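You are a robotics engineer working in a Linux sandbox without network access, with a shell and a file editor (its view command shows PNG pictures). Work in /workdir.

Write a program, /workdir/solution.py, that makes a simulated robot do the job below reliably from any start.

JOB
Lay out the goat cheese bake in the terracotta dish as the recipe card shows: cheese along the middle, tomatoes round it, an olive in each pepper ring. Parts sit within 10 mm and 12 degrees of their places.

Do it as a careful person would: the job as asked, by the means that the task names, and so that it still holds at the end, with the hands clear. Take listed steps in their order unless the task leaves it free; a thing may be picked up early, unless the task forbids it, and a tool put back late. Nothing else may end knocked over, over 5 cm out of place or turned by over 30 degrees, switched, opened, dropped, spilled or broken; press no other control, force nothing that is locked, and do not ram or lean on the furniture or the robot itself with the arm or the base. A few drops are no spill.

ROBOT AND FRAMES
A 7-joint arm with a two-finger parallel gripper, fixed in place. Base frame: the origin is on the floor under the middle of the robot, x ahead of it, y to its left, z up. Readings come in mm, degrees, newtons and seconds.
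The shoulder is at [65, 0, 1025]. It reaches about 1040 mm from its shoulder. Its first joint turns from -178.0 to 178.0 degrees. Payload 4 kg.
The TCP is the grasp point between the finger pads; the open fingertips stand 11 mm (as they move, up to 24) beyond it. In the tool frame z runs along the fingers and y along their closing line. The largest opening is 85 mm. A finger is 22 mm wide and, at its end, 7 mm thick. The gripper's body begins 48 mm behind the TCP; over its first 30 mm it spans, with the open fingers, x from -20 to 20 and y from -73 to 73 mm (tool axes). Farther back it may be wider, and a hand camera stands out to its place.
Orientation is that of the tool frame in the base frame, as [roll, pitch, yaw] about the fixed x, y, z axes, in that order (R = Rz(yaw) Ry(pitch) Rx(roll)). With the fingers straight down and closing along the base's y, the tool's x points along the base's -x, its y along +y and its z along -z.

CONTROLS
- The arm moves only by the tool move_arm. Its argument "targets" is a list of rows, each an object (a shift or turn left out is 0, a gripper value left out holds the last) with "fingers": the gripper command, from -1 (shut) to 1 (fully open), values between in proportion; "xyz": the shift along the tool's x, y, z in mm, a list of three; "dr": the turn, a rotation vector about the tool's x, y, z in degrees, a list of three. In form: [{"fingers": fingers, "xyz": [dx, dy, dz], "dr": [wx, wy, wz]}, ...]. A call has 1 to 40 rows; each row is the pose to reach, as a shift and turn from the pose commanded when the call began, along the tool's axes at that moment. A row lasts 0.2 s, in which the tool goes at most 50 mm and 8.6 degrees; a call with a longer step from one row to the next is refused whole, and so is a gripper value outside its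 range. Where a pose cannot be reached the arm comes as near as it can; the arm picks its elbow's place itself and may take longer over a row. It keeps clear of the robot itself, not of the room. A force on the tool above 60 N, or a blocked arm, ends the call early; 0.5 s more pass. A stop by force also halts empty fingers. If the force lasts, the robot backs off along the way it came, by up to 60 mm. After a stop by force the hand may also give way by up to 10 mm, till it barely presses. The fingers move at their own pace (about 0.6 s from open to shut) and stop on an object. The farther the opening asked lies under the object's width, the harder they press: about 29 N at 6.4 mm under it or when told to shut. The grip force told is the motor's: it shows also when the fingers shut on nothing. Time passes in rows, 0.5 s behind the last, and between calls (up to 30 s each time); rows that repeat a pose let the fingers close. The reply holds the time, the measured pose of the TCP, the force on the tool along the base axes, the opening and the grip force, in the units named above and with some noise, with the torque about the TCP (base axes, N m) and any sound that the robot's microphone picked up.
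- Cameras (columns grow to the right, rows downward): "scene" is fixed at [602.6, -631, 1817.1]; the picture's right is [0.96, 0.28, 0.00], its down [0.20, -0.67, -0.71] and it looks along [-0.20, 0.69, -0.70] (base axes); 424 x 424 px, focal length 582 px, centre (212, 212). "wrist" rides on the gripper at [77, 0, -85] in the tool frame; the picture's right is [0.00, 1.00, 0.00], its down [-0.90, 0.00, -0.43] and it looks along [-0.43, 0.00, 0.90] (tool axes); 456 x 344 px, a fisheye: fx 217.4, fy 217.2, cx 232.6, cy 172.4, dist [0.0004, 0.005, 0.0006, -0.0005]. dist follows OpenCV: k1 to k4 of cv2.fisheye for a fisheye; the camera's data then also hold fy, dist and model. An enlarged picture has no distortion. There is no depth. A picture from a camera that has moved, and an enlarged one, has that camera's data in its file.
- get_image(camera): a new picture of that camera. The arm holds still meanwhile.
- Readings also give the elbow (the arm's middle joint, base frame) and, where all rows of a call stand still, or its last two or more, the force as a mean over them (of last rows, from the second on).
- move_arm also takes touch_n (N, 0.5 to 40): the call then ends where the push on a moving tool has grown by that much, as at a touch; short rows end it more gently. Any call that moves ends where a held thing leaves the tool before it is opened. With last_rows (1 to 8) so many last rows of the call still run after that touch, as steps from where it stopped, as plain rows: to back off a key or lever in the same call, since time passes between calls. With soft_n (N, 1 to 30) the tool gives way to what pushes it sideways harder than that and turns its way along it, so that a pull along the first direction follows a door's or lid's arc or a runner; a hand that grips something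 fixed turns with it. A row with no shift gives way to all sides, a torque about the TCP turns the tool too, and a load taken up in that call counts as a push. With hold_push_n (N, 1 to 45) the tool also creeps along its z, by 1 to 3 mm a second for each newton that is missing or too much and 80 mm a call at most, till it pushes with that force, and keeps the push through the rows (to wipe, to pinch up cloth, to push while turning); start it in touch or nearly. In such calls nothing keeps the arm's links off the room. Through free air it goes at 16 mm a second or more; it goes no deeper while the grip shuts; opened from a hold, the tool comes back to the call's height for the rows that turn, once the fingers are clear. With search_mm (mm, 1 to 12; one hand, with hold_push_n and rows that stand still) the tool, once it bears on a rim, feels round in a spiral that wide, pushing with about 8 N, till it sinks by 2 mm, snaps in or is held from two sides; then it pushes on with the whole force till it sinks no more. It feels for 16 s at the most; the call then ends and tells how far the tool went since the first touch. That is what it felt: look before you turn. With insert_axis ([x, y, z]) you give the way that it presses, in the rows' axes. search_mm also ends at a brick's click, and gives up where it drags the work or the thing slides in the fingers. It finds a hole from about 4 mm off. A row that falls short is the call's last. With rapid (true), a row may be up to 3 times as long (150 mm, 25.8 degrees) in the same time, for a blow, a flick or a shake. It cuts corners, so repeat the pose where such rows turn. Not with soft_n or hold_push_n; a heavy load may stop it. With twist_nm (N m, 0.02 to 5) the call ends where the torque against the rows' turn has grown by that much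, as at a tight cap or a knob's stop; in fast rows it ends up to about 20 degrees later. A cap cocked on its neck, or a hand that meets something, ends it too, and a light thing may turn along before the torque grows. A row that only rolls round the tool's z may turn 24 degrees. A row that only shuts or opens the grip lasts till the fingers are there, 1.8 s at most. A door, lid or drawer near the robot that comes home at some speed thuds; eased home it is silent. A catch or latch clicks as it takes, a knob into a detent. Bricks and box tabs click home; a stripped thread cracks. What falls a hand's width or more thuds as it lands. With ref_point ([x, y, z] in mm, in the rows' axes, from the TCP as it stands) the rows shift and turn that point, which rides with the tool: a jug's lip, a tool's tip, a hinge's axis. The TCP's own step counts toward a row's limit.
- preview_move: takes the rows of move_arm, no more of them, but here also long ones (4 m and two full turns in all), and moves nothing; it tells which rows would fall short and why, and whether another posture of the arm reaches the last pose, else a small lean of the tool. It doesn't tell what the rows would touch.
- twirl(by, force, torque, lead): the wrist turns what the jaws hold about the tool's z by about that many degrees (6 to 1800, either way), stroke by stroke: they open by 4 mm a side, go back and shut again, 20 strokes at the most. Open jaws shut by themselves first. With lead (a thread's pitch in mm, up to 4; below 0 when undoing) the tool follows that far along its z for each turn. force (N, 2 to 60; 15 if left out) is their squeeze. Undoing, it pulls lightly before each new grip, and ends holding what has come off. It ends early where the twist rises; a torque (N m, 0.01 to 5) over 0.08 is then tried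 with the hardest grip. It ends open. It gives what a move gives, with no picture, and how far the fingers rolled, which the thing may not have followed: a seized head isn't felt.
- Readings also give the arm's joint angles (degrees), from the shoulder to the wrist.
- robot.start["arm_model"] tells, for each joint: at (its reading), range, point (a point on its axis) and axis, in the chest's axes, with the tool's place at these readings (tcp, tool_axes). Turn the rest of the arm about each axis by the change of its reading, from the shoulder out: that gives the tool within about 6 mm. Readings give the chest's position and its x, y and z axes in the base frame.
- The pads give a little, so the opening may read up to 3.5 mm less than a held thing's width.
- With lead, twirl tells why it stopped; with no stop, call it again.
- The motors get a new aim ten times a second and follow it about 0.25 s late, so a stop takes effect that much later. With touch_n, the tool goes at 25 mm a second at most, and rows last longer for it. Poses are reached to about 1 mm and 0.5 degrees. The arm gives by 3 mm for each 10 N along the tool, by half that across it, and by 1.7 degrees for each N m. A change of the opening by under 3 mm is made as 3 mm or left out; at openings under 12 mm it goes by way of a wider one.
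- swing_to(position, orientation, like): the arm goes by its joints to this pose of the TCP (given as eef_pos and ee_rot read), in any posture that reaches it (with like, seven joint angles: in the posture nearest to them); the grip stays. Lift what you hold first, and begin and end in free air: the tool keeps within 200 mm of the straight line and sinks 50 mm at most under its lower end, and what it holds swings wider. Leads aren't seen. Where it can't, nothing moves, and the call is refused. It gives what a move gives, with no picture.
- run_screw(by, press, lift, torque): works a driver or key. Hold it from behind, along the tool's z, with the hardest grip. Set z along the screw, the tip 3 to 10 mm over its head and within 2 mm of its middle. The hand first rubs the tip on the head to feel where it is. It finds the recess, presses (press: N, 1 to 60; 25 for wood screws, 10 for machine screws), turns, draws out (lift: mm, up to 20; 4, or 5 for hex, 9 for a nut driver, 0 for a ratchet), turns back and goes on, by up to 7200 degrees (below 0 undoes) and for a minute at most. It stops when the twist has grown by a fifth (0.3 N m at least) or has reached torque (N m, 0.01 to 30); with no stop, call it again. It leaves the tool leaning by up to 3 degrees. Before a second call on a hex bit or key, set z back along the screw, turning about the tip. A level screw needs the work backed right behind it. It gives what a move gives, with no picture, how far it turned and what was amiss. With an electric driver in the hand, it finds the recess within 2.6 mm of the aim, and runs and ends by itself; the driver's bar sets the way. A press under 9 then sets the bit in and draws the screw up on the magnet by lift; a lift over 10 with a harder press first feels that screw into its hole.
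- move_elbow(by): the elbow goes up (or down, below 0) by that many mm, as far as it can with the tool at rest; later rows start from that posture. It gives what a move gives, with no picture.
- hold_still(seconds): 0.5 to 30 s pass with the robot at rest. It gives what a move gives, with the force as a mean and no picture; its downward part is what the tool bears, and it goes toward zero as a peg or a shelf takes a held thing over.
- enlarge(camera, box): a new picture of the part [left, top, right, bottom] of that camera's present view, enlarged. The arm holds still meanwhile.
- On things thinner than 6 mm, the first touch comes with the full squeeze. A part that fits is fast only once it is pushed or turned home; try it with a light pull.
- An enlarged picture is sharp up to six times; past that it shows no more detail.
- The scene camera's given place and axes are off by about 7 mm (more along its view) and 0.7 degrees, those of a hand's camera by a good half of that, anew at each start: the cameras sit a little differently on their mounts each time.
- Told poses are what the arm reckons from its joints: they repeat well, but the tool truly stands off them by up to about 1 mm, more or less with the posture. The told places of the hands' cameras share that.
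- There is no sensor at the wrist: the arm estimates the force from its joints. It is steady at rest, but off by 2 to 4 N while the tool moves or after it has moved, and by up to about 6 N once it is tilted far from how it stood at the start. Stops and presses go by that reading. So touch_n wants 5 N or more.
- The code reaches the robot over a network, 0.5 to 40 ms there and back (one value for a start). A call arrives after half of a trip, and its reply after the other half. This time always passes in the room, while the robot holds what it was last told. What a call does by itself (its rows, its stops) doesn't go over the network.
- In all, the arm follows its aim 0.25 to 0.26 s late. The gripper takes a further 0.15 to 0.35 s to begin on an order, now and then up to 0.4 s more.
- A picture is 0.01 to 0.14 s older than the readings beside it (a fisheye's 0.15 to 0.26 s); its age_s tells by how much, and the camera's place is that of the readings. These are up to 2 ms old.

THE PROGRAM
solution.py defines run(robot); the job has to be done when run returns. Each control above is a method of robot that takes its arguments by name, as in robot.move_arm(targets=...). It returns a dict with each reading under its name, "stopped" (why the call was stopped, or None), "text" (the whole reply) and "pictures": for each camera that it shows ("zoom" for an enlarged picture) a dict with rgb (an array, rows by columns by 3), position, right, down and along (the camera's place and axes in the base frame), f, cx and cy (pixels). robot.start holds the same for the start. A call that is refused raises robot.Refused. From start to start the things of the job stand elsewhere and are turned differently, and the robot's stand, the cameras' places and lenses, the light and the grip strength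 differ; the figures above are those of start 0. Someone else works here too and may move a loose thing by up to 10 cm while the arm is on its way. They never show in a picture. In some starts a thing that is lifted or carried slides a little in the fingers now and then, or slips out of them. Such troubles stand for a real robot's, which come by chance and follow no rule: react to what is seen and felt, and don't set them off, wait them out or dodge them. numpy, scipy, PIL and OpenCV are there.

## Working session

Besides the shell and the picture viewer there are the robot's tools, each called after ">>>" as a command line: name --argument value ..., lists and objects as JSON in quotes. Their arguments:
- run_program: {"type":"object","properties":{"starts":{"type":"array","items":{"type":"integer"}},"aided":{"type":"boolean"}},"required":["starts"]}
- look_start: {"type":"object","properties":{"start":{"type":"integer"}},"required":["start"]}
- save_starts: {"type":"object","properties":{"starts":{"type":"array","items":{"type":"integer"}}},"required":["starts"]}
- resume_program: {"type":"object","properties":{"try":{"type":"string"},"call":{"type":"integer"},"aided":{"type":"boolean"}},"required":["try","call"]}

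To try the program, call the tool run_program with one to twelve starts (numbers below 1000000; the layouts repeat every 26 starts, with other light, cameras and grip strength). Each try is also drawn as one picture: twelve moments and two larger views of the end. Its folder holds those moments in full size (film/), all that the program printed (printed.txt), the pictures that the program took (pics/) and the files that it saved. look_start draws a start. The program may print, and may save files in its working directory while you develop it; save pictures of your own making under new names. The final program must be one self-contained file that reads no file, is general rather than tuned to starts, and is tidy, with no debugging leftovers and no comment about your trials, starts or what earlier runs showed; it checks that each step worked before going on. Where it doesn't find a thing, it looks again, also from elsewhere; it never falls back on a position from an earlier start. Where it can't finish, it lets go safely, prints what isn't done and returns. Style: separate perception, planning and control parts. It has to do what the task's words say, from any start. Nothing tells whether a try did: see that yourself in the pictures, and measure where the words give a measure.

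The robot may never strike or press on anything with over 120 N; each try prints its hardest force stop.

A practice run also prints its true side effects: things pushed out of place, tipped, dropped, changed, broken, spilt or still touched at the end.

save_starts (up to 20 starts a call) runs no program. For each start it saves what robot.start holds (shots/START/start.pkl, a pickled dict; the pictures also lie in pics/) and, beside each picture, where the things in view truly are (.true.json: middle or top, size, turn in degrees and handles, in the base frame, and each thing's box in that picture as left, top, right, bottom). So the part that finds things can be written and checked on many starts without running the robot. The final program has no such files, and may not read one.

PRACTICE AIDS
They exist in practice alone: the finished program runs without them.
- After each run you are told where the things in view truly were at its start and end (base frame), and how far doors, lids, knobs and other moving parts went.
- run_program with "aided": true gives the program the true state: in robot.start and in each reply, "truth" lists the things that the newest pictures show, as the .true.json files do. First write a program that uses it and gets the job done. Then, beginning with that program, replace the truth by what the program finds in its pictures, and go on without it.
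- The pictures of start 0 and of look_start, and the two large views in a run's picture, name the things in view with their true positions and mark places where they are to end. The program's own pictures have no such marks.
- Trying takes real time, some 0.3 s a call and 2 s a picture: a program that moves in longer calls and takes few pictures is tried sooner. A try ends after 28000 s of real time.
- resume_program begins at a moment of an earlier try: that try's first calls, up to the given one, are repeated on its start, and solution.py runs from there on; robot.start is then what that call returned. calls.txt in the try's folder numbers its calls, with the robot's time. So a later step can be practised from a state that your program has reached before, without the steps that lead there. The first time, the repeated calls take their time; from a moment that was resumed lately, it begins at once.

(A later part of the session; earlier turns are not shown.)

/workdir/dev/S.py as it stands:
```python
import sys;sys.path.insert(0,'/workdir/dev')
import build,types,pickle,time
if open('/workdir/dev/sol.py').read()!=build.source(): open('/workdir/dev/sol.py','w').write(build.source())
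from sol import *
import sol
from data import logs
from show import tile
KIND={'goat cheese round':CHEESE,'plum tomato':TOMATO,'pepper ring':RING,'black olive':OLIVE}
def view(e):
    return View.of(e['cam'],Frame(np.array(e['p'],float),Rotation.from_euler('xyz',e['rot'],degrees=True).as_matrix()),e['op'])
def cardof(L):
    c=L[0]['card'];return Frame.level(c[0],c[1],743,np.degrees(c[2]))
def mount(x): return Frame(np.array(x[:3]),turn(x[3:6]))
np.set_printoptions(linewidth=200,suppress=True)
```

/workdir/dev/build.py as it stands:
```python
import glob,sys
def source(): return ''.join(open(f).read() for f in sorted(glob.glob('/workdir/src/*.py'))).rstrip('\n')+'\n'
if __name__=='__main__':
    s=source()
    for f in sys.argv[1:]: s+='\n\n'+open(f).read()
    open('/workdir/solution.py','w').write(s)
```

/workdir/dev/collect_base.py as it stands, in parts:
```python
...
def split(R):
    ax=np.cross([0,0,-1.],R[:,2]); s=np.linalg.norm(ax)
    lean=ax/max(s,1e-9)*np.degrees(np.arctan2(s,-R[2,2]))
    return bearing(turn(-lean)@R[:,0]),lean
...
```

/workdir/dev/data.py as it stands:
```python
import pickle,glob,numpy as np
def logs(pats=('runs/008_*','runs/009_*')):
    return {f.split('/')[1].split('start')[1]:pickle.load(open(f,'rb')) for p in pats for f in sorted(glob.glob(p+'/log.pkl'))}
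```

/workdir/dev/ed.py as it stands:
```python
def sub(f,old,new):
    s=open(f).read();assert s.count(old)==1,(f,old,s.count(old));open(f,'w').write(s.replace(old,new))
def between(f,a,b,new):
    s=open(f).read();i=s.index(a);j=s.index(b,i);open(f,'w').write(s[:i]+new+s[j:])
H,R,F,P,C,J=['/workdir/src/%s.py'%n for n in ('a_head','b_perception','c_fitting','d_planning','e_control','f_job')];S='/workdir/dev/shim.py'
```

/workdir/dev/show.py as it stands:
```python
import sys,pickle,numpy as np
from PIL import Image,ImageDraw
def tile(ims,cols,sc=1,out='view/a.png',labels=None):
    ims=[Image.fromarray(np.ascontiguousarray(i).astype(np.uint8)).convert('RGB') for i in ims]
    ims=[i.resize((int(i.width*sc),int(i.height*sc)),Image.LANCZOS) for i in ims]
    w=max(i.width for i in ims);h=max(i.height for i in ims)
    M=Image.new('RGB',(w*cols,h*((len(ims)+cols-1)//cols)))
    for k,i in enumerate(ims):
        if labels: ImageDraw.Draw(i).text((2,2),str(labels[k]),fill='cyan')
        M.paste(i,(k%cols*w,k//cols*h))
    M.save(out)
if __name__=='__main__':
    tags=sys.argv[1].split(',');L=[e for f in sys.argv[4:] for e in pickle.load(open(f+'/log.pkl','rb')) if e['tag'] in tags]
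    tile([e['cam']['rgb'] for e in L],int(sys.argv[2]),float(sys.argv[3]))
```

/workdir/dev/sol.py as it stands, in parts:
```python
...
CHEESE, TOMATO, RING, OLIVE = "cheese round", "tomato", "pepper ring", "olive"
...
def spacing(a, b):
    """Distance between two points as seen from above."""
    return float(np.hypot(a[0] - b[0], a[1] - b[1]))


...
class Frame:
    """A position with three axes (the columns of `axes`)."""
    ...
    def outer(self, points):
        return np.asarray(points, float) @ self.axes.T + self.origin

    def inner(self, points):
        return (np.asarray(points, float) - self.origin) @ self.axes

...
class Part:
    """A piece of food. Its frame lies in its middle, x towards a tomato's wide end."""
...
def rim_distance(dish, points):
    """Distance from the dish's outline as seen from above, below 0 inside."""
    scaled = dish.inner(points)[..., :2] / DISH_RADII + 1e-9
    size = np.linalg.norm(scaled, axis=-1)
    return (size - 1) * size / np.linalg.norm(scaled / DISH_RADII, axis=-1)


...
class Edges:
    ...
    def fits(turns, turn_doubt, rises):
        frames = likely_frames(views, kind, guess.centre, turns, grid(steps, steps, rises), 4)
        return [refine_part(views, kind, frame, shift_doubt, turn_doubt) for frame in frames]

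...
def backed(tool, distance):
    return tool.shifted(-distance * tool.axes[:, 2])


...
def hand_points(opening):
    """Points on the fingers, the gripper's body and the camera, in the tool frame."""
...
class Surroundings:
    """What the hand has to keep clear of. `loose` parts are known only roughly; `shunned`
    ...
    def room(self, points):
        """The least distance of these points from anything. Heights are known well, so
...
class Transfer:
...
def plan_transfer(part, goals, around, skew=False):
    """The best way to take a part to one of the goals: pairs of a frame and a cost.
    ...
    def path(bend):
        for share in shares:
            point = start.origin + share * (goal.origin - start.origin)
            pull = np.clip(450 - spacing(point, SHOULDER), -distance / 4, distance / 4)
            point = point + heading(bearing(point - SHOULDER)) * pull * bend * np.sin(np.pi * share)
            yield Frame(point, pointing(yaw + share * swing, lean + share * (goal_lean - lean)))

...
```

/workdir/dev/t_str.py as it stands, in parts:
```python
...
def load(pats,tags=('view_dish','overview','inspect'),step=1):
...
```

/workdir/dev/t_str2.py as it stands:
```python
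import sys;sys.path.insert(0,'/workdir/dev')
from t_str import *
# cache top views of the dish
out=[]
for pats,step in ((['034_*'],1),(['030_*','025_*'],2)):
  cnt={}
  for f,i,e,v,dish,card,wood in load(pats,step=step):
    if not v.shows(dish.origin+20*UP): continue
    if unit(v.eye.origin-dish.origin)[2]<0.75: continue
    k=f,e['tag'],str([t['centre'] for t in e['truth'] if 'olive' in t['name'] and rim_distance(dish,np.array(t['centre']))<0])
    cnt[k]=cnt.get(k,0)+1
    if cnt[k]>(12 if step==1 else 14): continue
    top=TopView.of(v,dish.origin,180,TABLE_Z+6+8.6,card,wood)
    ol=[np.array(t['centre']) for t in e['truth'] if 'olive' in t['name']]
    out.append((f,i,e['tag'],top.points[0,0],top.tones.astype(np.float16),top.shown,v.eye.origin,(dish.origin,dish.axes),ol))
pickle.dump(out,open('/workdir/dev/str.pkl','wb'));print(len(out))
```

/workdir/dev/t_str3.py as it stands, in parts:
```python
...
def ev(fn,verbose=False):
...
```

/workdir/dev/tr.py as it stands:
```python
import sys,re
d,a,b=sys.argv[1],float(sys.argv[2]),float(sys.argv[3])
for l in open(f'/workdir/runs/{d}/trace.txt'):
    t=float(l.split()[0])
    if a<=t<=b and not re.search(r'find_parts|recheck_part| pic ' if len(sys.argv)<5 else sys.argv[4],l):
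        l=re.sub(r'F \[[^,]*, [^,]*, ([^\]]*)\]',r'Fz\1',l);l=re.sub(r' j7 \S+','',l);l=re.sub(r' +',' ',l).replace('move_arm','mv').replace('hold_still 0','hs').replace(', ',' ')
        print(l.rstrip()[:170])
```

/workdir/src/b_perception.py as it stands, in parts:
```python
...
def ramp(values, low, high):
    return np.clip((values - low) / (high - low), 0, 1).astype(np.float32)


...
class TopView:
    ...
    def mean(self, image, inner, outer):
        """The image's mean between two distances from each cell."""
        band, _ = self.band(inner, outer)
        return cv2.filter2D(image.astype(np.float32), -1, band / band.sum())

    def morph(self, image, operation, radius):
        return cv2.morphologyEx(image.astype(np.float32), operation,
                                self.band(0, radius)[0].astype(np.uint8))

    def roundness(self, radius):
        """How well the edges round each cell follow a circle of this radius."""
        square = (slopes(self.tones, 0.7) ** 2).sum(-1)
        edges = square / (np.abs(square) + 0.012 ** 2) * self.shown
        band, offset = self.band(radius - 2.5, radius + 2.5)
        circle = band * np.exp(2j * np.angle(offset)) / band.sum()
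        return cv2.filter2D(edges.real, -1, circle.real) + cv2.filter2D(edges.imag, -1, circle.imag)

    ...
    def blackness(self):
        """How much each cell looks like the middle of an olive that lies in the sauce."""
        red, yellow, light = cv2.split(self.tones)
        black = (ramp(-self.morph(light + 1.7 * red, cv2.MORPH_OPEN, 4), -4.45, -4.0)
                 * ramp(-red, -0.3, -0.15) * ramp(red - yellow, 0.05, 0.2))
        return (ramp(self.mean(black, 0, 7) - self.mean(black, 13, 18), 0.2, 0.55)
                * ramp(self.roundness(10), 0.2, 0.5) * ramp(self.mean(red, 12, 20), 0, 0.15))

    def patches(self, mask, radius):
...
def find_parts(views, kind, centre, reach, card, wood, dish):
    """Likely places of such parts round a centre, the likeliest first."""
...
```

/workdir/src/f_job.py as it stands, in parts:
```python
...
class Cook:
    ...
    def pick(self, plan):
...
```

>>> run_program --starts '[17,19,21,22,23,12]' --aided true

```text
start 17: the program ran to its end; ended at 937 s after 588 calls; force stops 0; side effects: none; picture: runs/042_start17/film.png
truly, at the start (base frame, mm): terracotta dish middle [309.0, 413.0, 762.0], turned -46.0 degrees; plum tomato middle [-16.0, 611.0, 760.0], turned 49.0 degrees; plum tomato middle [49.0, 548.0, 760.0], turned 55.0 degrees; plum tomato middle [44.0, 672.0, 760.0], turned 52.0 degrees; plum tomato middle [108.0, 609.0, 760.0], turned 39.0 degrees; plum tomato middle [103.0, 733.0, 760.0], turned 41.0 degrees; plum tomato middle [167.0, 670.0, 760.0], turned 55.0 degrees; goat cheese round middle [518.0, -55.0, 756.0], turned -35.0 degrees; pepper ring middle [317.0, 178.0, 745.0], turned 112.0 degrees; black olive middle [570.0, -21.0, 748.0], turned -36.0 degrees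; goat cheese round middle [569.0, 149.0, 762.0], turned 139.0 degrees; pepper ring middle [416.0, 22.0, 745.0], turned 14.0 degrees; black olive middle [539.0, 75.0, 760.0], turned 161.0 degrees; goat cheese round middle [226.0, 253.0, 750.0], turned 7.0 degrees; pepper ring middle [672.0, 1.0, 745.0], turned -123.0 degrees; black olive middle [583.0, 335.0, 748.0], turned -1.0 degrees
truly, at the end (base frame, mm): terracotta dish middle [310.0, 413.0, 762.0], turned -46.0 degrees; plum tomato middle [401.0, 397.0, 768.0], turned -64.0 degrees; plum tomato middle [354.0, 456.0, 768.0], turned -46.0 degrees; plum tomato middle [296.0, 503.0, 768.0], turned -29.0 degrees; plum tomato middle [324.0, 322.0, 768.0], turned -32.0 degrees; plum tomato middle [266.0, 371.0, 768.0], turned -45.0 degrees; plum tomato middle [220.0, 428.0, 768.0], turned -62.0 degrees; goat cheese round middle [349.0, 370.0, 761.0], turned 131.0 degrees; pepper ring middle [310.0, 413.0, 776.0], turned 171.0 degrees; black olive middle [311.0, 411.0, 780.0], turned 131.0 degrees; goat cheese round middle [310.0, 412.0, 761.0], turned -146.0 degrees; pepper ring middle [352.0, 369.0, 776.0], turned 88.0 degrees; black olive middle [270.0, 457.0, 780.0], turned 133.0 degrees; goat cheese round middle [270.0, 456.0, 761.0], turned 6.0 degrees; pepper ring middle [268.0, 456.0, 776.0], turned -61.0 degrees; black olive middle [352.0, 370.0, 780.0], turned 130.0 degrees
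Trying again: the olive at (60, 0) in the dish is not there.
The bake is laid out.

start 19: the program ran to its end; ended at 1559 s after 855 calls; force stops 0; side effects: none; picture: runs/042_start19/film.png
truly, at the start (base frame, mm): terracotta dish middle [362.0, 333.0, 762.0], turned 21.0 degrees; plum tomato middle [81.0, 548.0, 760.0], turned 68.0 degrees; plum tomato middle [162.0, 509.0, 760.0], turned 74.0 degrees; plum tomato middle [117.0, 624.0, 760.0], turned 71.0 degrees; plum tomato middle [199.0, 586.0, 760.0], turned 58.0 degrees; plum tomato middle [154.0, 701.0, 760.0], turned 60.0 degrees; plum tomato middle [235.0, 663.0, 760.0], turned 74.0 degrees; goat cheese round middle [678.0, 106.0, 762.0], turned -123.0 degrees; pepper ring middle [788.0, 213.0, 745.0], turned -111.0 degrees; black olive middle [431.0, 117.0, 748.0], turned -63.0 degrees; goat cheese round middle [670.0, -88.0, 757.0], turned -100.0 degrees; pepper ring middle [609.0, 285.0, 745.0], turned -54.0 degrees; black olive middle [528.0, -26.0, 748.0], turned -67.0 degrees; goat cheese round middle [834.0, 48.0, 750.0], turned -88.0 degrees; pepper ring middle [588.0, 188.0, 755.0], turned -166.0 degrees; black olive middle [735.0, 262.0, 748.0], turned 27.0 degrees
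truly, at the end (base frame, mm): terracotta dish middle [362.0, 333.0, 762.0], turned 21.0 degrees; plum tomato middle [273.0, 357.0, 768.0], turned 37.0 degrees; plum tomato middle [311.0, 257.0, 768.0], turned 5.0 degrees; plum tomato middle [413.0, 410.0, 768.0], turned 4.0 degrees; plum tomato middle [339.0, 392.0, 768.0], turned 21.0 degrees; plum tomato middle [383.0, 275.0, 768.0], turned 21.0 degrees; plum tomato middle [451.0, 311.0, 768.0], turned 38.0 degrees; goat cheese round middle [416.0, 355.0, 761.0], turned -87.0 degrees; pepper ring middle [305.0, 312.0, 776.0], turned -99.0 degrees; black olive middle [307.0, 313.0, 780.0], turned 19.0 degrees; goat cheese round middle [361.0, 333.0, 761.0], turned -19.0 degrees; pepper ring middle [361.0, 333.0, 776.0], turned -32.0 degrees; black olive middle [363.0, 334.0, 780.0], turned 17.0 degrees; goat cheese round middle [309.0, 315.0, 761.0], turned -9.0 degrees; pepper ring middle [420.0, 356.0, 776.0], turned -77.0 degrees; black olive middle [341.0, 307.0, 763.0], turned -56.0 degrees
Trying again: the olive at (60, 0) in the dish is not there.
Trying again: no olive was found.
Trying again: no olive was found.
Trying again: no olive was found.
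Trying again: the olive at (60, 0) in the dish is not there.
Trying again: no olive was found.
Trying again: no olive was found.
Trying again: no olive was found.
Trying again: no olive was found.
Trying again: the olive at (60, 0) in the dish is not there.
Trying again: no olive lies where one was seen.
Trying again: no olive was found.
Trying again: no olive was found.
Trying again: no olive was found.
Trying again: the olive at (60, 0) in the dish is not there.
Trying again: no olive was found.
Trying again: no olive was found.
Trying again: no olive was found.
Trying again: no olive was found.
Not done: olive at (60, 0) in the dish

start 21: the program ran to its end; ended at 888 s after 589 calls; force stops 0; side effects: none; picture: runs/042_start21/film.png
truly, at the start (base frame, mm): terracotta dish middle [271.0, 444.0, 762.0], turned 47.0 degrees; plum tomato middle [14.0, 635.0, 760.0], turned 52.0 degrees; plum tomato middle [82.0, 577.0, 760.0], turned 59.0 degrees; plum tomato middle [69.0, 700.0, 760.0], turned 56.0 degrees; plum tomato middle [138.0, 641.0, 760.0], turned 43.0 degrees; plum tomato middle [125.0, 764.0, 760.0], turned 45.0 degrees; plum tomato middle [193.0, 706.0, 760.0], turned 58.0 degrees; goat cheese round middle [261.0, 189.0, 750.0], turned -101.0 degrees; pepper ring middle [529.0, 267.0, 757.0], turned 33.0 degrees; black olive middle [509.0, 119.0, 760.0], turned -16.0 degrees; goat cheese round middle [348.0, 136.0, 762.0], turned 58.0 degrees; pepper ring middle [651.0, 16.0, 745.0], turned 108.0 degrees; black olive middle [571.0, 239.0, 760.0], turned 138.0 degrees; goat cheese round middle [411.0, 183.0, 762.0], turned 71.0 degrees; pepper ring middle [560.0, 366.0, 745.0], turned 123.0 degrees; black olive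 middle [522.0, 49.0, 760.0], turned -13.0 degrees
truly, at the end (base frame, mm): terracotta dish middle [271.0, 444.0, 762.0], turned 47.0 degrees; plum tomato middle [226.0, 487.0, 768.0], turned 47.0 degrees; plum tomato middle [257.0, 352.0, 768.0], turned 30.0 degrees; plum tomato middle [361.0, 461.0, 768.0], turned 63.0 degrees; plum tomato middle [316.0, 402.0, 768.0], turned 47.0 degrees; plum tomato middle [182.0, 426.0, 768.0], turned 65.0 degrees; plum tomato middle [283.0, 536.0, 768.0], turned 31.0 degrees; goat cheese round middle [231.0, 403.0, 761.0], turned -84.0 degrees; pepper ring middle [312.0, 488.0, 776.0], turned 78.0 degrees; black olive middle [314.0, 489.0, 780.0], turned 43.0 degrees; goat cheese round middle [272.0, 444.0, 761.0], turned 90.0 degrees; pepper ring middle [271.0, 445.0, 776.0], turned 169.0 degrees; black olive middle [233.0, 401.0, 780.0], turned -138.0 degrees; goat cheese round middle [310.0, 488.0, 761.0], turned 104.0 degrees; pepper ring middle [231.0, 402.0, 776.0], turned 127.0 degrees; black olive middle [272.0, 444.0, 780.0], turned 43.0 degrees
Trying again: the tomato has moved.
Trying again: the olive at (60, 0) in the dish is not there.
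The bake is laid out.

start 22: the program ran to its end; ended at 1912 s after 1072 calls; force stops 0; side effects: none; picture: runs/042_start22/film.png
truly, at the start (base frame, mm): terracotta dish middle [342.0, 258.0, 762.0], turned 133.0 degrees; plum tomato middle [107.0, 548.0, 760.0], turned 43.0 degrees; plum tomato middle [165.0, 479.0, 760.0], turned 50.0 degrees; plum tomato middle [172.0, 603.0, 760.0], turned 47.0 degrees; plum tomato middle [230.0, 534.0, 760.0], turned 34.0 degrees; plum tomato middle [237.0, 658.0, 760.0], turned 35.0 degrees; plum tomato middle [295.0, 589.0, 760.0], turned 49.0 degrees; goat cheese round middle [587.0, 125.0, 762.0], turned 114.0 degrees; pepper ring middle [622.0, -146.0, 745.0], turned -134.0 degrees; black olive middle [532.0, -26.0, 760.0], turned -74.0 degrees; goat cheese round middle [713.0, -71.0, 750.0], turned 27.0 degrees; pepper ring middle [667.0, 302.0, 745.0], turned -62.0 degrees; black olive middle [529.0, -109.0, 748.0], turned -4.0 degrees; goat cheese round middle [603.0, 6.0, 762.0], turned 95.0 degrees; pepper ring middle [537.0, 321.0, 745.0], turned -133.0 degrees; black olive middle [750.0, 106.0, 760.0], turned 15.0 degrees
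truly, at the end (base frame, mm): terracotta dish middle [342.0, 258.0, 762.0], turned 133.0 degrees; plum tomato middle [330.0, 349.0, 768.0], turned -31.0 degrees; plum tomato middle [433.0, 240.0, 768.0], turned -63.0 degrees; plum tomato middle [386.0, 299.0, 768.0], turned -47.0 degrees; plum tomato middle [354.0, 169.0, 768.0], turned -31.0 degrees; plum tomato middle [296.0, 215.0, 768.0], turned -47.0 degrees; plum tomato middle [253.0, 275.0, 768.0], turned -65.0 degrees; goat cheese round middle [386.0, 219.0, 761.0], turned 96.0 degrees; pepper ring middle [383.0, 213.0, 776.0], turned -46.0 degrees; black olive middle [299.0, 297.0, 780.0], turned 129.0 degrees; goat cheese round middle [304.0, 297.0, 761.0], turned 130.0 degrees; pepper ring middle [298.0, 295.0, 776.0], turned 40.0 degrees; black olive middle [343.0, 254.0, 780.0], turned -50.0 degrees; goat cheese round middle [342.0, 257.0, 761.0], turned 93.0 degrees; pepper ring middle [343.0, 258.0, 776.0], turned -166.0 degrees; black olive middle [351.0, 318.0, 759.0], turned -38.0 degrees
Trying again: the olive at (60, 0) in the dish is not there.
Trying again: the fingers did not get hold of the tomato.
Trying again: the fingers did not get hold of the tomato.
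Trying again: the fingers did not get hold of the tomato.
Trying again: the olive at (60, 0) in the dish is not there.
Trying again: the fingers did not get hold of the tomato.
Trying again: the fingers did not get hold of the tomato.
Trying again: the fingers did not get hold of the tomato.
Trying again: the fingers did not get hold of the tomato.
Trying again: the olive at (60, 0) in the dish is not there.
Trying again: the fingers did not get hold of the tomato.
Trying again: the fingers did not get hold of the tomato.
Trying again: no olive was found.
Trying again: the fingers did not get hold of the tomato.
Trying again: the olive at (60, 0) in the dish is not there.
Trying again: no olive lies where one was seen.
Trying again: the fingers did not get hold of the tomato.
Trying again: no olive was found.
Trying again: the fingers did not get hold of the tomato.
Not done: olive at (60, 0) in the dish

start 23: the program ran to its end; ended at 1004 s after 665 calls; force stops 0; side effects: none; picture: runs/042_start23/film.png
truly, at the start (base frame, mm): terracotta dish middle [352.0, 397.0, 762.0], turned 61.0 degrees; plum tomato middle [-3.0, 612.0, 760.0], turned 50.0 degrees; plum tomato middle [63.0, 551.0, 760.0], turned 57.0 degrees; plum tomato middle [55.0, 675.0, 760.0], turned 54.0 degrees; plum tomato middle [121.0, 614.0, 760.0], turned 41.0 degrees; plum tomato middle [112.0, 737.0, 760.0], turned 43.0 degrees; plum tomato middle [179.0, 676.0, 760.0], turned 56.0 degrees; goat cheese round middle [371.0, 91.0, 756.0], turned 142.0 degrees; pepper ring middle [671.0, 135.0, 757.0], turned 35.0 degrees; black olive middle [290.0, 136.0, 748.0], turned -100.0 degrees; goat cheese round middle [564.0, 170.0, 762.0], turned -88.0 degrees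; pepper ring middle [754.0, 227.0, 745.0], turned 8.0 degrees; black olive middle [417.0, 134.0, 760.0], turned -40.0 degrees; goat cheese round middle [659.0, 257.0, 750.0], turned 80.0 degrees; pepper ring middle [599.0, 37.0, 757.0], turned -144.0 degrees; black olive middle [424.0, 34.0, 748.0], turned -6.0 degrees
truly, at the end (base frame, mm): terracotta dish middle [352.0, 397.0, 762.0], turned 61.0 degrees; plum tomato middle [363.0, 306.0, 768.0], turned 45.0 degrees; plum tomato middle [341.0, 488.0, 768.0], turned 44.0 degrees; plum tomato middle [298.0, 428.0, 768.0], turned 62.0 degrees; plum tomato middle [434.0, 437.0, 768.0], turned 77.0 degrees; plum tomato middle [407.0, 368.0, 768.0], turned 61.0 degrees; plum tomato middle [269.0, 357.0, 768.0], turned 78.0 degrees; goat cheese round middle [352.0, 399.0, 761.0], turned 161.0 degrees; pepper ring middle [352.0, 398.0, 776.0], turned 81.0 degrees; black olive middle [381.0, 446.0, 780.0], turned -124.0 degrees; goat cheese round middle [383.0, 448.0, 761.0], turned -42.0 degrees; pepper ring middle [380.0, 449.0, 776.0], turned 64.0 degrees; black olive middle [324.0, 345.0, 780.0], turned 58.0 degrees; goat cheese round middle [322.0, 348.0, 761.0], turned 96.0 degrees; pepper ring middle [324.0, 345.0, 776.0], turned -176.0 degrees; black olive middle [354.0, 397.0, 780.0], turned 58.0 degrees
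Trying again: stopped on the way: stopped in row 9: the held thing left the tool; the commanded pose is now the measured one.
Trying again: the tomato has moved.
Trying again: stopped on the way: stopped in row 8: the held thing left the tool; the commanded pose is now the measured one.
Trying again: the olive at (60, 0) in the dish is not there.
The bake is laid out.

start 12: the program ran to its end; ended at 1480 s after 943 calls; force stops 0; side effects: none; picture: runs/042_start12/film.png
truly, at the start (base frame, mm): terracotta dish middle [491.0, 81.0, 762.0], turned 180.0 degrees; plum tomato middle [362.0, 428.0, 760.0], turned 0.0 degrees; plum tomato middle [357.0, 338.0, 760.0], turned 7.0 degrees; plum tomato middle [447.0, 424.0, 760.0], turned 4.0 degrees; plum tomato middle [442.0, 334.0, 760.0], turned -9.0 degrees; plum tomato middle [532.0, 420.0, 760.0], turned -8.0 degrees; plum tomato middle [527.0, 330.0, 760.0], turned 6.0 degrees; goat cheese round middle [303.0, -198.0, 762.0], turned 7.0 degrees; pepper ring middle [627.0, -277.0, 745.0], turned 110.0 degrees; black olive middle [251.0, -222.0, 748.0], turned -92.0 degrees; goat cheese round middle [262.0, -5.0, 750.0], turned 33.0 degrees; pepper ring middle [331.0, -106.0, 745.0], turned -55.0 degrees; black olive middle [271.0, -414.0, 748.0], turned -161.0 degrees; goat cheese round middle [371.0, -429.0, 750.0], turned 54.0 degrees; pepper ring middle [517.0, -183.0, 757.0], turned -69.0 degrees; black olive middle [398.0, -258.0, 760.0], turned 23.0 degrees
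truly, at the end (base frame, mm): terracotta dish middle [491.0, 81.0, 762.0], turned 180.0 degrees; plum tomato middle [567.0, 28.0, 768.0], turned 16.0 degrees; plum tomato middle [416.0, 29.0, 768.0], turned -17.0 degrees; plum tomato middle [491.0, 141.0, 768.0], turned -1.0 degrees; plum tomato middle [419.0, 137.0, 768.0], turned 14.0 degrees; plum tomato middle [566.0, 135.0, 768.0], turned -17.0 degrees; plum tomato middle [490.0, 18.0, 768.0], turned -1.0 degrees; goat cheese round middle [551.0, 86.0, 761.0], turned 52.0 degrees; pepper ring middle [430.0, 82.0, 776.0], turned -84.0 degrees; black olive middle [429.0, 81.0, 780.0], turned -4.0 degrees; goat cheese round middle [432.0, 83.0, 761.0], turned 47.0 degrees; pepper ring middle [486.0, 84.0, 776.0], turned -8.0 degrees; black olive middle [488.0, 81.0, 780.0], turned 174.0 degrees; goat cheese round middle [489.0, 83.0, 761.0], turned 160.0 degrees; pepper ring middle [555.0, 83.0, 776.0], turned -39.0 degrees; black olive middle [555.0, 81.0, 780.0], turned -4.0 degrees
Trying again: the tomato has moved.
Trying again: stopped on the way: stopped in row 19: the held thing left the tool; the commanded pose is now the measured one.
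Trying again: the olive at (60, 0) in the dish is not there.
Trying again: the fingers did not get hold of the olive.
Trying again: the fingers did not get hold of the olive.
Trying again: the fingers did not get hold of the olive.
The bake is laid out.
```

```bash
cd /workdir; grep -n -E 'FILL|TROUBLE|plan_|RESULT' runs/042_start22/trace.txt | sed -n '/olive at (60/,$p' | head -34 | cut -c1-150; python3 - <<'E'
import pickle
for s in (19,22):
    L=pickle.load(open(f'/workdir/runs/042_start{s}/log.pkl','rb'));print(len(L),[(i,e['tag']) for i,e in enumerate(L)][-12:])
E
```

```text
966: 779.7 ==== FILL olive at (60, 0) in the dish after call 495
980: 786.1 plan_transfer w 17.6 open 33.6 cost 0.0/5.2 pick tilt 0 tw 7 put tilt 0 tw -74 room 26.5 6.7 nb 0
1023: 816.4 RESULT olive at (60, 0) in the dish [0. 0.]
1024: 816.4 ==== FILL olive at (60, 0) in the dish after call 521
1039: 826.3 TROUBLE the olive at (60, 0) in the dish is not there
1076: 858.2 ==== FILL olive at (60, 0) in the dish after call 544
1088: 863.0 plan_transfer NONE
1089: 863.0 plan_detour 4 NONE
1090: 863.0 plan_transfer w 20.5 open 36.5 cost 4.5/8.2 pick tilt 0 tw -43 put tilt 0 tw 11 room 3.5 22.4 nb 0
1102: 874.9 plan_transfer w 38.5 open 46.5 cost 3.0/27.4 pick tilt 8 tw -90 put tilt 8 tw 5 room -2.0 61.1 nb 1
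1112: 889.2 TROUBLE the fingers did not get hold of the tomato
1139: 896.0 ==== FILL olive at (60, 0) in the dish after call 569
1151: 902.4 plan_transfer NONE
1152: 902.4 plan_detour 4 NONE
1153: 902.4 plan_transfer w 20.5 open 36.5 cost 4.5/10.6 pick tilt 0 tw -42 put tilt 0 tw 11 room 3.0 22.4 nb 0
1165: 916.5 plan_transfer w 38.5 open 46.5 cost 4.5/34.2 pick tilt 32 tw 74 put tilt 32 tw 9 room -2.6 44.9 nb 1
1175: 931.1 TROUBLE the fingers did not get hold of the tomato
1215: 964.8 ==== FILL olive at (60, 0) in the dish after call 603
1227: 971.4 plan_transfer NONE
1228: 971.4 plan_detour 4 NONE
1229: 971.4 plan_transfer w 20.5 open 36.5 cost 4.5/7.7 pick tilt 0 tw -38 put tilt 0 tw 11 room 3.3 22.4 nb 0
1241: 985.0 plan_transfer w 38.5 open 46.5 cost 7.0/35.1 pick tilt 10 tw -85 put tilt 10 tw -1 room -2.7 42.1 nb 1
1250: 998.2 TROUBLE the fingers did not get hold of the tomato
1278:1005.2 ==== FILL olive at (60, 0) in the dish after call 627
1293:1015.3 TROUBLE the olive at (60, 0) in the dish is not there
1330:1045.6 ==== FILL olive at (60, 0) in the dish after call 650
1342:1050.6 plan_transfer NONE
1343:1050.6 plan_detour 4 NONE
1344:1050.6 plan_transfer w 20.5 open 36.5 cost 4.5/7.9 pick tilt 0 tw -43 put tilt 0 tw 11 room 3.3 22.4 nb 0
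1356:1064.2 plan_transfer w 38.5 open 46.5 cost 2.0/35.0 pick tilt 16 tw 85 put tilt 16 tw 10 room -2.0 53.0 nb 1
1365:1077.5 TROUBLE the fingers did not get hold of the tomato
1393:1086.1 ==== FILL olive at (60, 0) in the dish after call 675
1418:1120.8 plan_transfer NONE
1419:1120.8 plan_detour 4 NONE
346 [(334, 'view_dish'), (335, 'overview'), (336, 'overview'), (337, 'overview'), (338, 'overview'), (339, 'overview'), (340, 'overview'), (341, 'overview'), (342, 'overview'), (343, 'view_dish'), (344, 'view_dish'), (345, 'view_dish')]
419 [(407, 'inspect'), (408, 'inspect'), (409, 'inspect'), (410, 'inspect'), (411, 'pick'), (412, 'overview'), (413, 'overview'), (414, 'overview'), (415, 'overview'), (416, 'view_dish'), (417, 'view_dish'), (418, 'view_dish')]
```

```bash
cd /workdir; python3 - <<'E'
import sys;sys.path.insert(0,'dev')
from S import *
ims=[]
for s,ix in ((19,(343,344,345)),(22,(200,416,417))):
    L=pickle.load(open(f'/workdir/runs/042_start{s}/log.pkl','rb'))
    if s==22: ix=[i for i,e in enumerate(L) if e['tag']=='view_dish' and 521<e['n']<570][1:3]+[417]
    ims+=[L[i]['cam']['rgb'] for i in ix]
tile(ims,3,1,'view/a.png')
E
python3 dev/tr.py 042_start22 858 896 | cut -c1-140 | head -24
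```

```text
 858.2 #543 mv 6 [362.6 138.1 947.8] Fz0.6 op 85.2/85.0 g 0.0
 858.2 ==== FILL olive at (60 0) in the dish after call 544
 861.4 #545 mv 8 [300.3 260.2 845.0] Fz0.9 op 85.2/85.0 g 0.0
 863.0 #548 mv 5 [355.0 209.7 844.9] Fz0.7 op 85.2/85.0 g 0.1
 863.0 measure_part olive [352. 316.3 759.9] yaw 140 tilt 0 sc 0.66 | err [ 1. -1.7 0.9] dyaw -2 truetilt 167
 863.0 plan_transfer NONE
 863.0 plan_detour 4 NONE
 863.0 plan_transfer w 20.5 open 36.5 cost 4.5/8.2 pick tilt 0 tw -43 put tilt 0 tw 11 room 3.5 22.4 nb 0
 871.2 #550 mv 3 [355.8 210.3 852.8] Fz0.3 op 85.2/85.0 g 0.0
 873.1 #551 mv 7 [285.6 286.6 923.8] Fz0.4 op 85.2/85.0 g 0.0
 874.9 #554 mv 6 [366.3 225.3 923.0] Fz0.8 op 85.2/85.0 g 0.1
 874.9 measure_part tomato [331.6 348.1 767.8] yaw -31 tilt 0 sc 0.77 | err [ 2.6 -0.9 -0.2] dyaw -0 truetilt 0
 874.9 plan_transfer w 38.5 open 46.5 cost 3.0/27.4 pick tilt 8 tw -90 put tilt 8 tw 5 room -2.0 61.1 nb 1
 879.8 #556 mv 18 [322.1 353.4 840.4] Fz-0.1 op 46.5/46.5 g 0.0
 881.4 #557 move_elbow 0 [322.2 353.3 840.5] Fz-0.5 op 46.5/46.5 g 0.0
 882.5 #558 mv 3 [322.2 353.3 840.5] Fz-0.8 op 46.5/46.5 g 0.1
 885.2 #560 mv 13 T [328.4 351.1 799.7] Fz1.3 op 46.5/46.5 g 0.1 stopped in row 11: the force on the tool changed by as much
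 886.7 #561 mv 3 [328.2 350.7 799.7] Fz0.6 op 52.0/52.0 g 0.1
 887.7 #562 hs [328.2 350.8 799.7] Fz0.4 op 52.0/52.0 g 0.2
 889.2 #563 mv 5 [323.8 353.8 839.0] Fz-0.2 op 52.5/52.0 g 0.0
 889.2 TROUBLE the fingers did not get hold of the tomato
 890.3 #564 mv 3 [323.8 353.6 852.9] Fz0.4 op 52.5/52.0 g 0.1
 894.2 #565 mv 17 [294.0 211.6 948.3] Fz0.6 op 85.2/85.0 g 0.0
 894.2 measure_dish [343.1 257.1] -46.9 | err [ 1.1 -0.9] 0.1 sup 0.92
```

View /workdir/view/a.png

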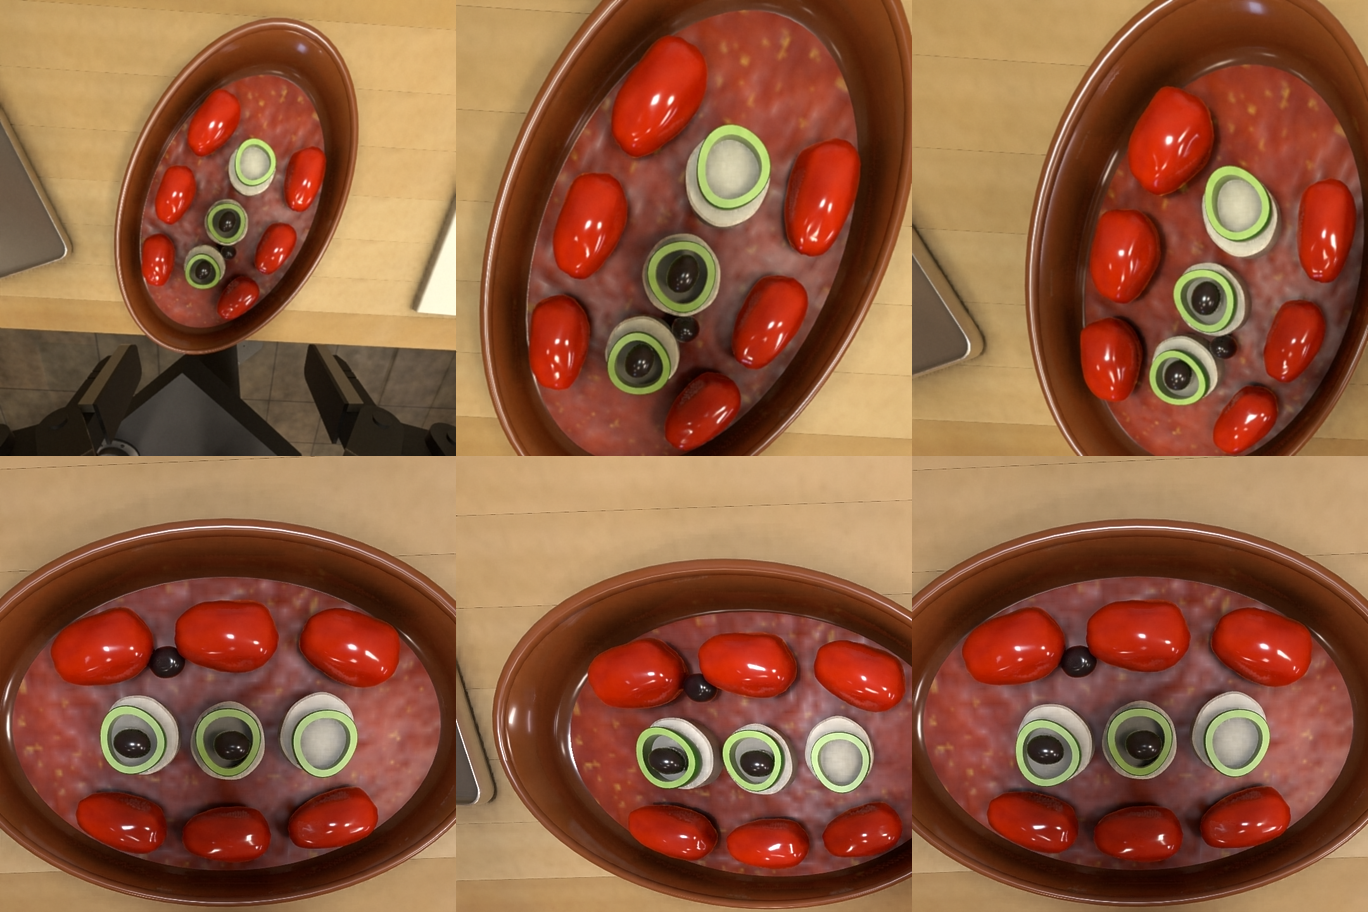

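```bash
cd /workdir; grep -E ' T .*stopped in' runs/042_start22/trace.txt | cut -c1-125 | awk '$1>860' | head -14; cat dev/t_put.py | head -30; cat > dev/t_hit.py <<'E'
import sys;sys.path.insert(0,'/workdir/dev')
from S import *
P=pickle.load(open('/workdir/runs/042_start22/fits.pkl','rb'))['plans']
fr=lambda f:f and Frame(*f);pp=lambda p:Part(p[0],fr(p[1]),p[2])
for p in P:
    if p['t']<860 or p['part'][0]!=TOMATO: continue
    ar=Surroundings(fr(p['card']),fr(p['dish']),fr(p['board']),tuple(map(pp,p['placed'])),tuple(map(pp,p['loose'])),tuple(map(fr,p['shunned'])))
    part=pp(p['part']);plan=plan_transfer(part,[(fr(g),c) for g,c in p['goals']],ar,True)
    d=ar.dish;print('t',round(p['t']),'part',d.inner(part.centre).round(1),'pick',plan.pick.origin.round(1),'zaxis in dish',(plan.pick.axes[:,2]@d.axes).round(2),'open',plan.opening)
    only=Surroundings(ar.card,ar.dish)
    print('   dish room along path',[round(only.room(backed(plan.pick,b).outer(hand_points(plan.opening))),1) for b in (0,5,10,15,20,25,30)],'all',[round(ar.room(backed(plan.pick,b).outer(hand_points(plan.opening))),1) for b in (0,10,20)])
E
python3 dev/t_hit.py
```

```text
 885.2   #560 move_arm 13 T [328.4, 351.1, 799.7] F [-0.6, -1.8, 1.3] op 46.5/46.5 g 0.1 j7 70,37,18,-82 stopped in row 11: t
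 927.1   #585 move_arm 13 T [314.4, 358.2, 800.1] F [-0.2, 0.7, 0.8] op 46.5/46.5 g 0.1 j7 77,43,3,43 stopped in row 9: the f
 994.2   #618 move_arm 14 T [335.1, 353.0, 804.8] F [0.5, -1.3, 2.3] op 46.0/46.5 g 0.0 j7 71,44,30,-63 stopped in row 10: th
1073.7   #665 move_arm 14 T [324.9, 352.9, 800.0] F [-0.1, -0.4, -0.1] op 47.2/46.5 g 0.0 j7 66,38,3,66 stopped in row 11: th
1144.6   #700 move_arm 13 T [334.2, 344.7, 792.5] F [-0.4, -1.8, 1.3] op 46.0/46.5 g 0.1 j7 56,39,15,-54 stopped in row 12: t
1237.2   #743 move_arm 13 T [349.5, 345.6, 805.7] F [1.4, -2.0, 1.1] op 46.8/46.5 g 0.1 j7 40,47,6,-54 stopped in row 8: the 
1299.6   #775 move_arm 14 T [334.1, 353.5, 804.6] F [-0.4, -1.2, 3.6] op 46.8/46.5 g 0.1 j7 63,42,16,-72 stopped in row 9: th
1383.2   #830 move_arm 14 T [323.6, 351.1, 797.0] F [-1.2, -1.8, 1.3] op 46.0/46.5 g 0.0 j7 54,39,-14,53 stopped in row 11: t
1477.7   #871 move_arm 14 T [315.4, 357.9, 800.1] F [-0.3, 0.0, -0.7] op 46.8/46.5 g 0.1 j7 66,44,-14,33 stopped in row 10: t
1604.2   #926 move_arm 13 T [334.9, 353.1, 804.5] F [-0.7, -0.9, 3.3] op 46.8/46.5 g 0.1 j7 63,43,18,-72 stopped in row 9: th
1746.8   #997 move_arm 14 T [343.9, 349.3, 805.6] F [-0.8, -0.8, 2.3] op 46.5/46.5 g 0.1 j7 57,46,26,-49 stopped in row 10: t
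1874.7   #1053 move_arm 14 T [320.8, 362.5, 805.9] F [-0.3, -1.4, 0.8] op 46.0/46.5 g 0.1 j7 65,45,-5,60 stopped in row 9: th
from S import *
dish=Frame.level(450,250,740,-50);card=Frame.level(5000,5000,0,45)
c=Cook.__new__(Cook);c.card=card;c.dish=dish;c.board=None;c.shunned=[];c.vacated=[];c.loose={}
R=recipe()
for dy in (-3,0,2,4,6,8):
  for pl in R[4:6]:
    c.placed={q:Part(q.kind,q.frame.shifted(np.array([0,dy,0])*(q.kind==CHEESE))) for q in R[:R.index(pl)]}
    ar=c.around();p=Part(pl.kind,Frame.level(400,-100,744+SIZE[pl.kind][2]/2,-20));t0=time.time()
    q=plan_transfer(p,c.goals(pl),ar);g=q.grip
    rel=dish.inverse()@q.result.frame
    depth=fingertip(g.width)-g.tool.inner([0,0,0])[2]
    print(dy,pl,'cost %.1f/%.1f tilt %.0f depth %.1f'%(g.cost,q.cost,q.put.tilt,depth),'lean',turn_vector((dish@pl.frame).axes.T@q.put.axes@pointing(yaw_and_lean(q.put.axes)[0],np.zeros(3)).T@(dish@pl.frame).axes).round(),'off',(rel.origin-pl.frame.origin).round(1),'room',[round(ar.room(q.put.outer(hand_points(g.width+k))),1) for k in(-2,0,4,8)],'%.1fs'%(time.time()-t0))
t 875 part [-74.1  53.6  27.8] pick [329.3 349.4 786.4] zaxis in dish [ 0.13  0.04 -0.99] open 46.5
   dish room along path [np.float64(-0.5), np.float64(0.2), np.float64(1.4), np.float64(3.0), np.float64(6.4), np.float64(6.4), np.float64(10.2)] all [np.float64(-2.0), np.float64(1.4), np.float64(6.4)]
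t 916 part [-74.2  53.8  27.8] pick [323.2 353.4 783.4] zaxis in dish [ 0.51  0.14 -0.85] open 46.5
   dish room along path [np.float64(-2.6), np.float64(-2.4), np.float64(-1.8), np.float64(-0.5), np.float64(0.9), np.float64(3.5), np.float64(4.0)] all [np.float64(-2.6), np.float64(-1.8), np.float64(0.9)]
t 985 part [-74.3  53.7  27.8] pick [333.  350.8 784.7] zaxis in dish [ 0.05 -0.17 -0.98] open 46.5
   dish room along path [np.float64(-2.7), np.float64(-2.6), np.float64(-2.2), np.float64(-1.4), np.float64(1.2), np.float64(3.2), np.float64(4.8)] all [np.float64(-2.7), np.float64(-2.2), np.float64(1.2)]
t 1064 part [-74.2  53.6  27.8] pick [327.2 350.8 785.2] zaxis in dish [ 0.27  0.08 -0.96] open 46.5
   dish room along path [np.float64(-1.2), np.float64(-0.6), np.float64(0.7), np.float64(1.5), np.float64(4.4), np.float64(5.8), np.float64(7.3)] all [np.float64(-2.0), np.float64(0.7), np.float64(4.4)]
t 1134 part [-74.1  53.7  27.8] pick [333.9 346.8 786.4] zaxis in dish [-0.13 -0.04 -0.99] open 46.5
   dish room along path [np.float64(0.3), np.float64(1.6), np.float64(2.4), np.float64(4.3), np.float64(7.2), np.float64(7.9), np.float64(10.2)] all [np.float64(-3.5), np.float64(1.8), np.float64(7.2)]
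t 1228 part [-74.4  53.5  27.8] pick [338.7 347.  783.2] zaxis in dish [-0.35 -0.26 -0.9 ] open 46.5
   dish room along path [np.float64(-2.4), np.float64(-1.7), np.float64(-1.0), np.float64(-0.4), np.float64(0.6), np.float64(0.8), np.float64(3.8)] all [np.float64(-2.4), np.float64(-1.0), np.float64(0.6)]
t 1290 part [-74.2  53.5  27.8] pick [332.5 350.1 780.7] zaxis in dish [ 0.05 -0.17 -0.98] open 46.5
   dish room along path [np.float64(-3.1), np.float64(-2.7), np.float64(-2.4), np.float64(-1.3), np.float64(-1.1), np.float64(2.1), np.float64(3.3)] all [np.float64(-3.1), np.float64(-2.4), np.float64(-1.1)]
t 1373 part [-74.4  53.3  27.8] pick [326.9 350.7 785.2] zaxis in dish [ 0.26  0.08 -0.96] open 46.5
   dish room along path [np.float64(-1.0), np.float64(-0.4), np.float64(0.9), np.float64(1.5), np.float64(4.4), np.float64(6.0), np.float64(7.3)] all [np.float64(-1.4), np.float64(0.9), np.float64(4.4)]
t 1467 part [-74.3  53.7  27.8] pick [323.2 353.4 783.4] zaxis in dish [ 0.51  0.14 -0.85] open 46.5
   dish room along path [np.float64(-2.6), np.float64(-2.4), np.float64(-1.8), np.float64(-0.5), np.float64(0.9), np.float64(3.5), np.float64(4.0)] all [np.float64(-2.6), np.float64(-1.8), np.float64(0.9)]
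t 1595 part [-74.2  53.7  27.8] pick [333.1 350.8 784.7] zaxis in dish [ 0.05 -0.17 -0.98] open 46.5
   dish room along path [np.float64(-2.6), np.float64(-2.6), np.float64(-2.2), np.float64(-1.4), np.float64(1.2), np.float64(3.2), np.float64(4.8)] all [np.float64(-2.6), np.float64(-2.2), np.float64(1.2)]
t 1738 part [-74.3  53.8  27.8] pick [337.4 348.4 784.8] zaxis in dish [-0.22 -0.24 -0.95] open 46.5
   dish room along path [np.float64(-2.6), np.float64(-2.2), np.float64(-1.1), np.float64(-0.5), np.float64(0.6), np.float64(2.9), np.float64(4.6)] all [np.float64(-2.6), np.float64(-1.1), np.float64(0.6)]
t 1864 part [-74.1  53.8  27.8] pick [327.2 354.2 783.2] zaxis in dish [ 0.43 -0.05 -0.9 ] open 46.5
   dish room along path [np.float64(-3.1), np.float64(-3.5), np.float64(-2.9), np.float64(-2.6), np.float64(-2.5), np.float64(-0.7), np.float64(1.5)] all [np.float64(-3.1), np.float64(-2.9), np.float64(-2.5)]
```

```bash
cd /workdir; sed -i "s/(\['034_\*'\],1)/(['034_*','042_*'],1)/" dev/t_str2.py; python3 dev/t_str2.py; cat > dev/t_str6.py <<'E'
import sys;sys.path.insert(0,'/workdir/dev')
from t_str3 import *
def mk(q0,q1,m0,m1,sur,rad=10,out=1,r1=7):
    def f(top):
        red,yellow,light=cv2.split(top.tones)
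        b=top.morph(light+1.7*red,cv2.MORPH_OPEN,4)
        dull=ramp(-b,-4.45,-4)*ramp(-red,-.3,-.15)*ramp(red-yellow,0.05,0.2)
        s=[1,ramp(top.mean(red,12,20),0.0,0.15),ramp(top.mean(ramp(red,0.1,0.25),12,20),0.1,0.3)][sur]
        return ramp(top.mean(dull,0,r1)-out*top.mean(dull,13,18),m0,m1)*s*ramp(top.roundness(rad),q0,q1)
    f.__name__='R'+str((q0,q1,m0,m1,sur,rad,out,r1));return f
for p in eval(sys.argv[1]): ev(p,len(sys.argv)>2)
E
python3 dev/t_str6.py "[mk(.2,.5,.2,.55,1),mk(.2,.5,.2,.55,2,9),mk(.2,.5,.25,.6,2,9,.5,6)]" > /tmp/a & python3 dev/t_str6.py "[mk(.2,.5,.2,.55,2)]" v | cut -c1-110; wait; cat /tmp/a
```

```text
1251
R(0.2, 0.5, 0.2, 0.55, 2, 10, 1, 7) pos 279 [0.   0.28 0.75 0.86] neg 1251 [0.79 0.42 0.28 0.13 0.02]
  P (np.float64(0.0), '042_start22', 198, 'overview')
  P (np.float64(0.0), '042_start22', 282, 'overview')
  P (np.float64(0.0), '042_start22', 330, 'overview')
  P (np.float64(0.006882132314929388), '042_start22', 249, 'overview')
  P (np.float64(0.0678754116683754), '042_start19', 206, 'inspect')
  P (np.float64(0.11629552123472538), '042_start19', 182, 'overview')
  P (np.float64(0.11752472735166862), '042_start12', 181, 'inspect')
  P (np.float64(0.14205770245301338), '042_start19', 264, 'inspect')
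  N (np.float64(0.7870653846410582), '042_start21', 179, 'inspect', [33.0, -79.0])
  N (np.float64(0.6984994761030138), '034_start23', 170, 'inspect', [-47.0, -76.0])
  N (np.float64(0.6283478964869308), '042_start23', 197, 'inspect', [-48.0, -79.0])
  N (np.float64(0.5926656731122268), '034_start21', 170, 'inspect', [31.0, -78.0])
  N (np.float64(0.5671885191186682), '030_start6', 144, 'inspect', [39.0, 46.0])
  N (np.float64(0.4766365201130553), '042_start23', 171, 'view_dish', [-49.0, -80.0])
  N (np.float64(0.42625619361088096), '030_start14', 146, 'view_dish', [38.0, -87.0])
  N (np.float64(0.4189778104271718), '042_start23', 206, 'view_dish', [-49.0, -80.0])
  N (np.float64(0.40589734074770556), '042_start23', 221, 'view_dish', [-51.0, -81.0])
  N (np.float64(0.39766638674310945), '034_start23', 144, 'view_dish', [-51.0, -81.0])
  N (np.float64(0.3928668566081657), '042_start23', 86, 'inspect', [59.0, 83.0])
  N (np.float64(0.3855626623904414), '042_start23', 141, 'view_dish', [-49.0, -80.0])
R(0.2, 0.5, 0.2, 0.55, 1, 10, 1, 7) pos 279 [0.   0.09 0.73 0.85] neg 1251 [0.79 0.42 0.28 0.07 0.  ]
R(0.2, 0.5, 0.2, 0.55, 2, 9, 1, 7) pos 279 [0.   0.43 0.8  0.87] neg 1251 [0.79 0.56 0.37 0.12 0.02]
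R(0.2, 0.5, 0.25, 0.6, 2, 9, 0.5, 6) pos 279 [0.   0.42 0.8  0.87] neg 1251 [0.79 0.58 0.4  0.13 0.02]
```

```bash
cd /workdir/dev; python3 - <<'E'
from ed import *
sub(R,'''        return (ramp(self.mean(black, 0, 7) - self.mean(black, 13, 18), 0.2, 0.55)
                * ramp(self.roundness(10), 0.2, 0.5) * ramp(self.mean(red, 12, 20), 0, 0.15))
''','''        sauce = self.mean(ramp(red, 0.1, 0.25), 12, 20)
        return (ramp(self.mean(black, 0, 7) - self.mean(black, 13, 18), 0.2, 0.55)
                * ramp(self.roundness(9), 0.2, 0.5) * ramp(sauce, 0.1, 0.3))
''')
E
cat > t_str7.py <<'E'
import sys;sys.path.insert(0,'/workdir/dev')
from t_str import *
import collections
buf=[];pos=collections.defaultdict(list);neg=[]
for f,i,e,v,dish,card,wood in load(sys.argv[1:],('view_dish',)):
    buf=[b for b in buf if b[0]==f and b[1]>=i-2]+[(f,i,e,v)]
    if len(buf)<3 or buf[0][2]['box'][2]-buf[0][2]['box'][0]<240 or e['box'][2]-e['box'][0]>220: continue
    P=find_parts([b[3] for b in buf],OLIVE,dish.origin,180,card,wood,dish)
    ol=[np.array(t['centre']) for b in buf for t in b[2]['truth'] if 'olive' in t['name']]
    for c in {tuple(c) for c in ol}:
        if c[2]<768 and rim_distance(dish,np.array(c))<0: pos[f].append(round(max([p.score for p in P if spacing(p.centre,c)<10]+[0]),2))
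    neg+=[(round(p.score,2),f,i) for p in P if rim_distance(dish,p.centre)<0 and all(spacing(p.centre,c)>14 for c in ol)]
for f in pos: print(f,len(pos[f]),min(pos[f]),np.median(pos[f]))
print(sorted(neg)[::-1][:10])
E
cd ..; python3 dev/S.py; python3 dev/t_str7.py '042_*' '034_start2*' > /tmp/a & python3 dev/t_str7.py '030_*'; wait; cat /tmp/a
```

```text
[(np.float64(0.54), '030_start8', 100), (np.float64(0.54), '030_start8', 92), (np.float64(0.53), '030_start8', 76), (np.float64(0.52), '030_start8', 84), (np.float64(0.51), '030_start9', 89), (np.float64(0.51), '030_start8', 60), (np.float64(0.51), '030_start8', 44), (np.float64(0.5), '030_start9', 81), (np.float64(0.5), '030_start9', 73), (np.float64(0.5), '030_start8', 68)]
034_start21 20 0.94 0.95
034_start22 20 0.93 0.93
034_start23 20 0.79 0.84
042_start12 13 0.92 0.93
042_start17 2 0.93 0.93
042_start19 20 0.58 0.62
042_start21 2 0.95 0.95
042_start22 20 0.81 0.84
042_start23 2 0.92 0.925
[(np.float64(0.5), '042_start17', 62), (np.float64(0.5), '042_start17', 54), (np.float64(0.49), '042_start17', 46), (np.float64(0.48), '042_start17', 26), (np.float64(0.46), '042_start17', 86), (np.float64(0.46), '042_start17', 70), (np.float64(0.45), '042_start17', 78), (np.float64(0.45), '042_start17', 38), (np.float64(0.45), '034_start22', 87), (np.float64(0.44), '042_start12', 97)]
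```

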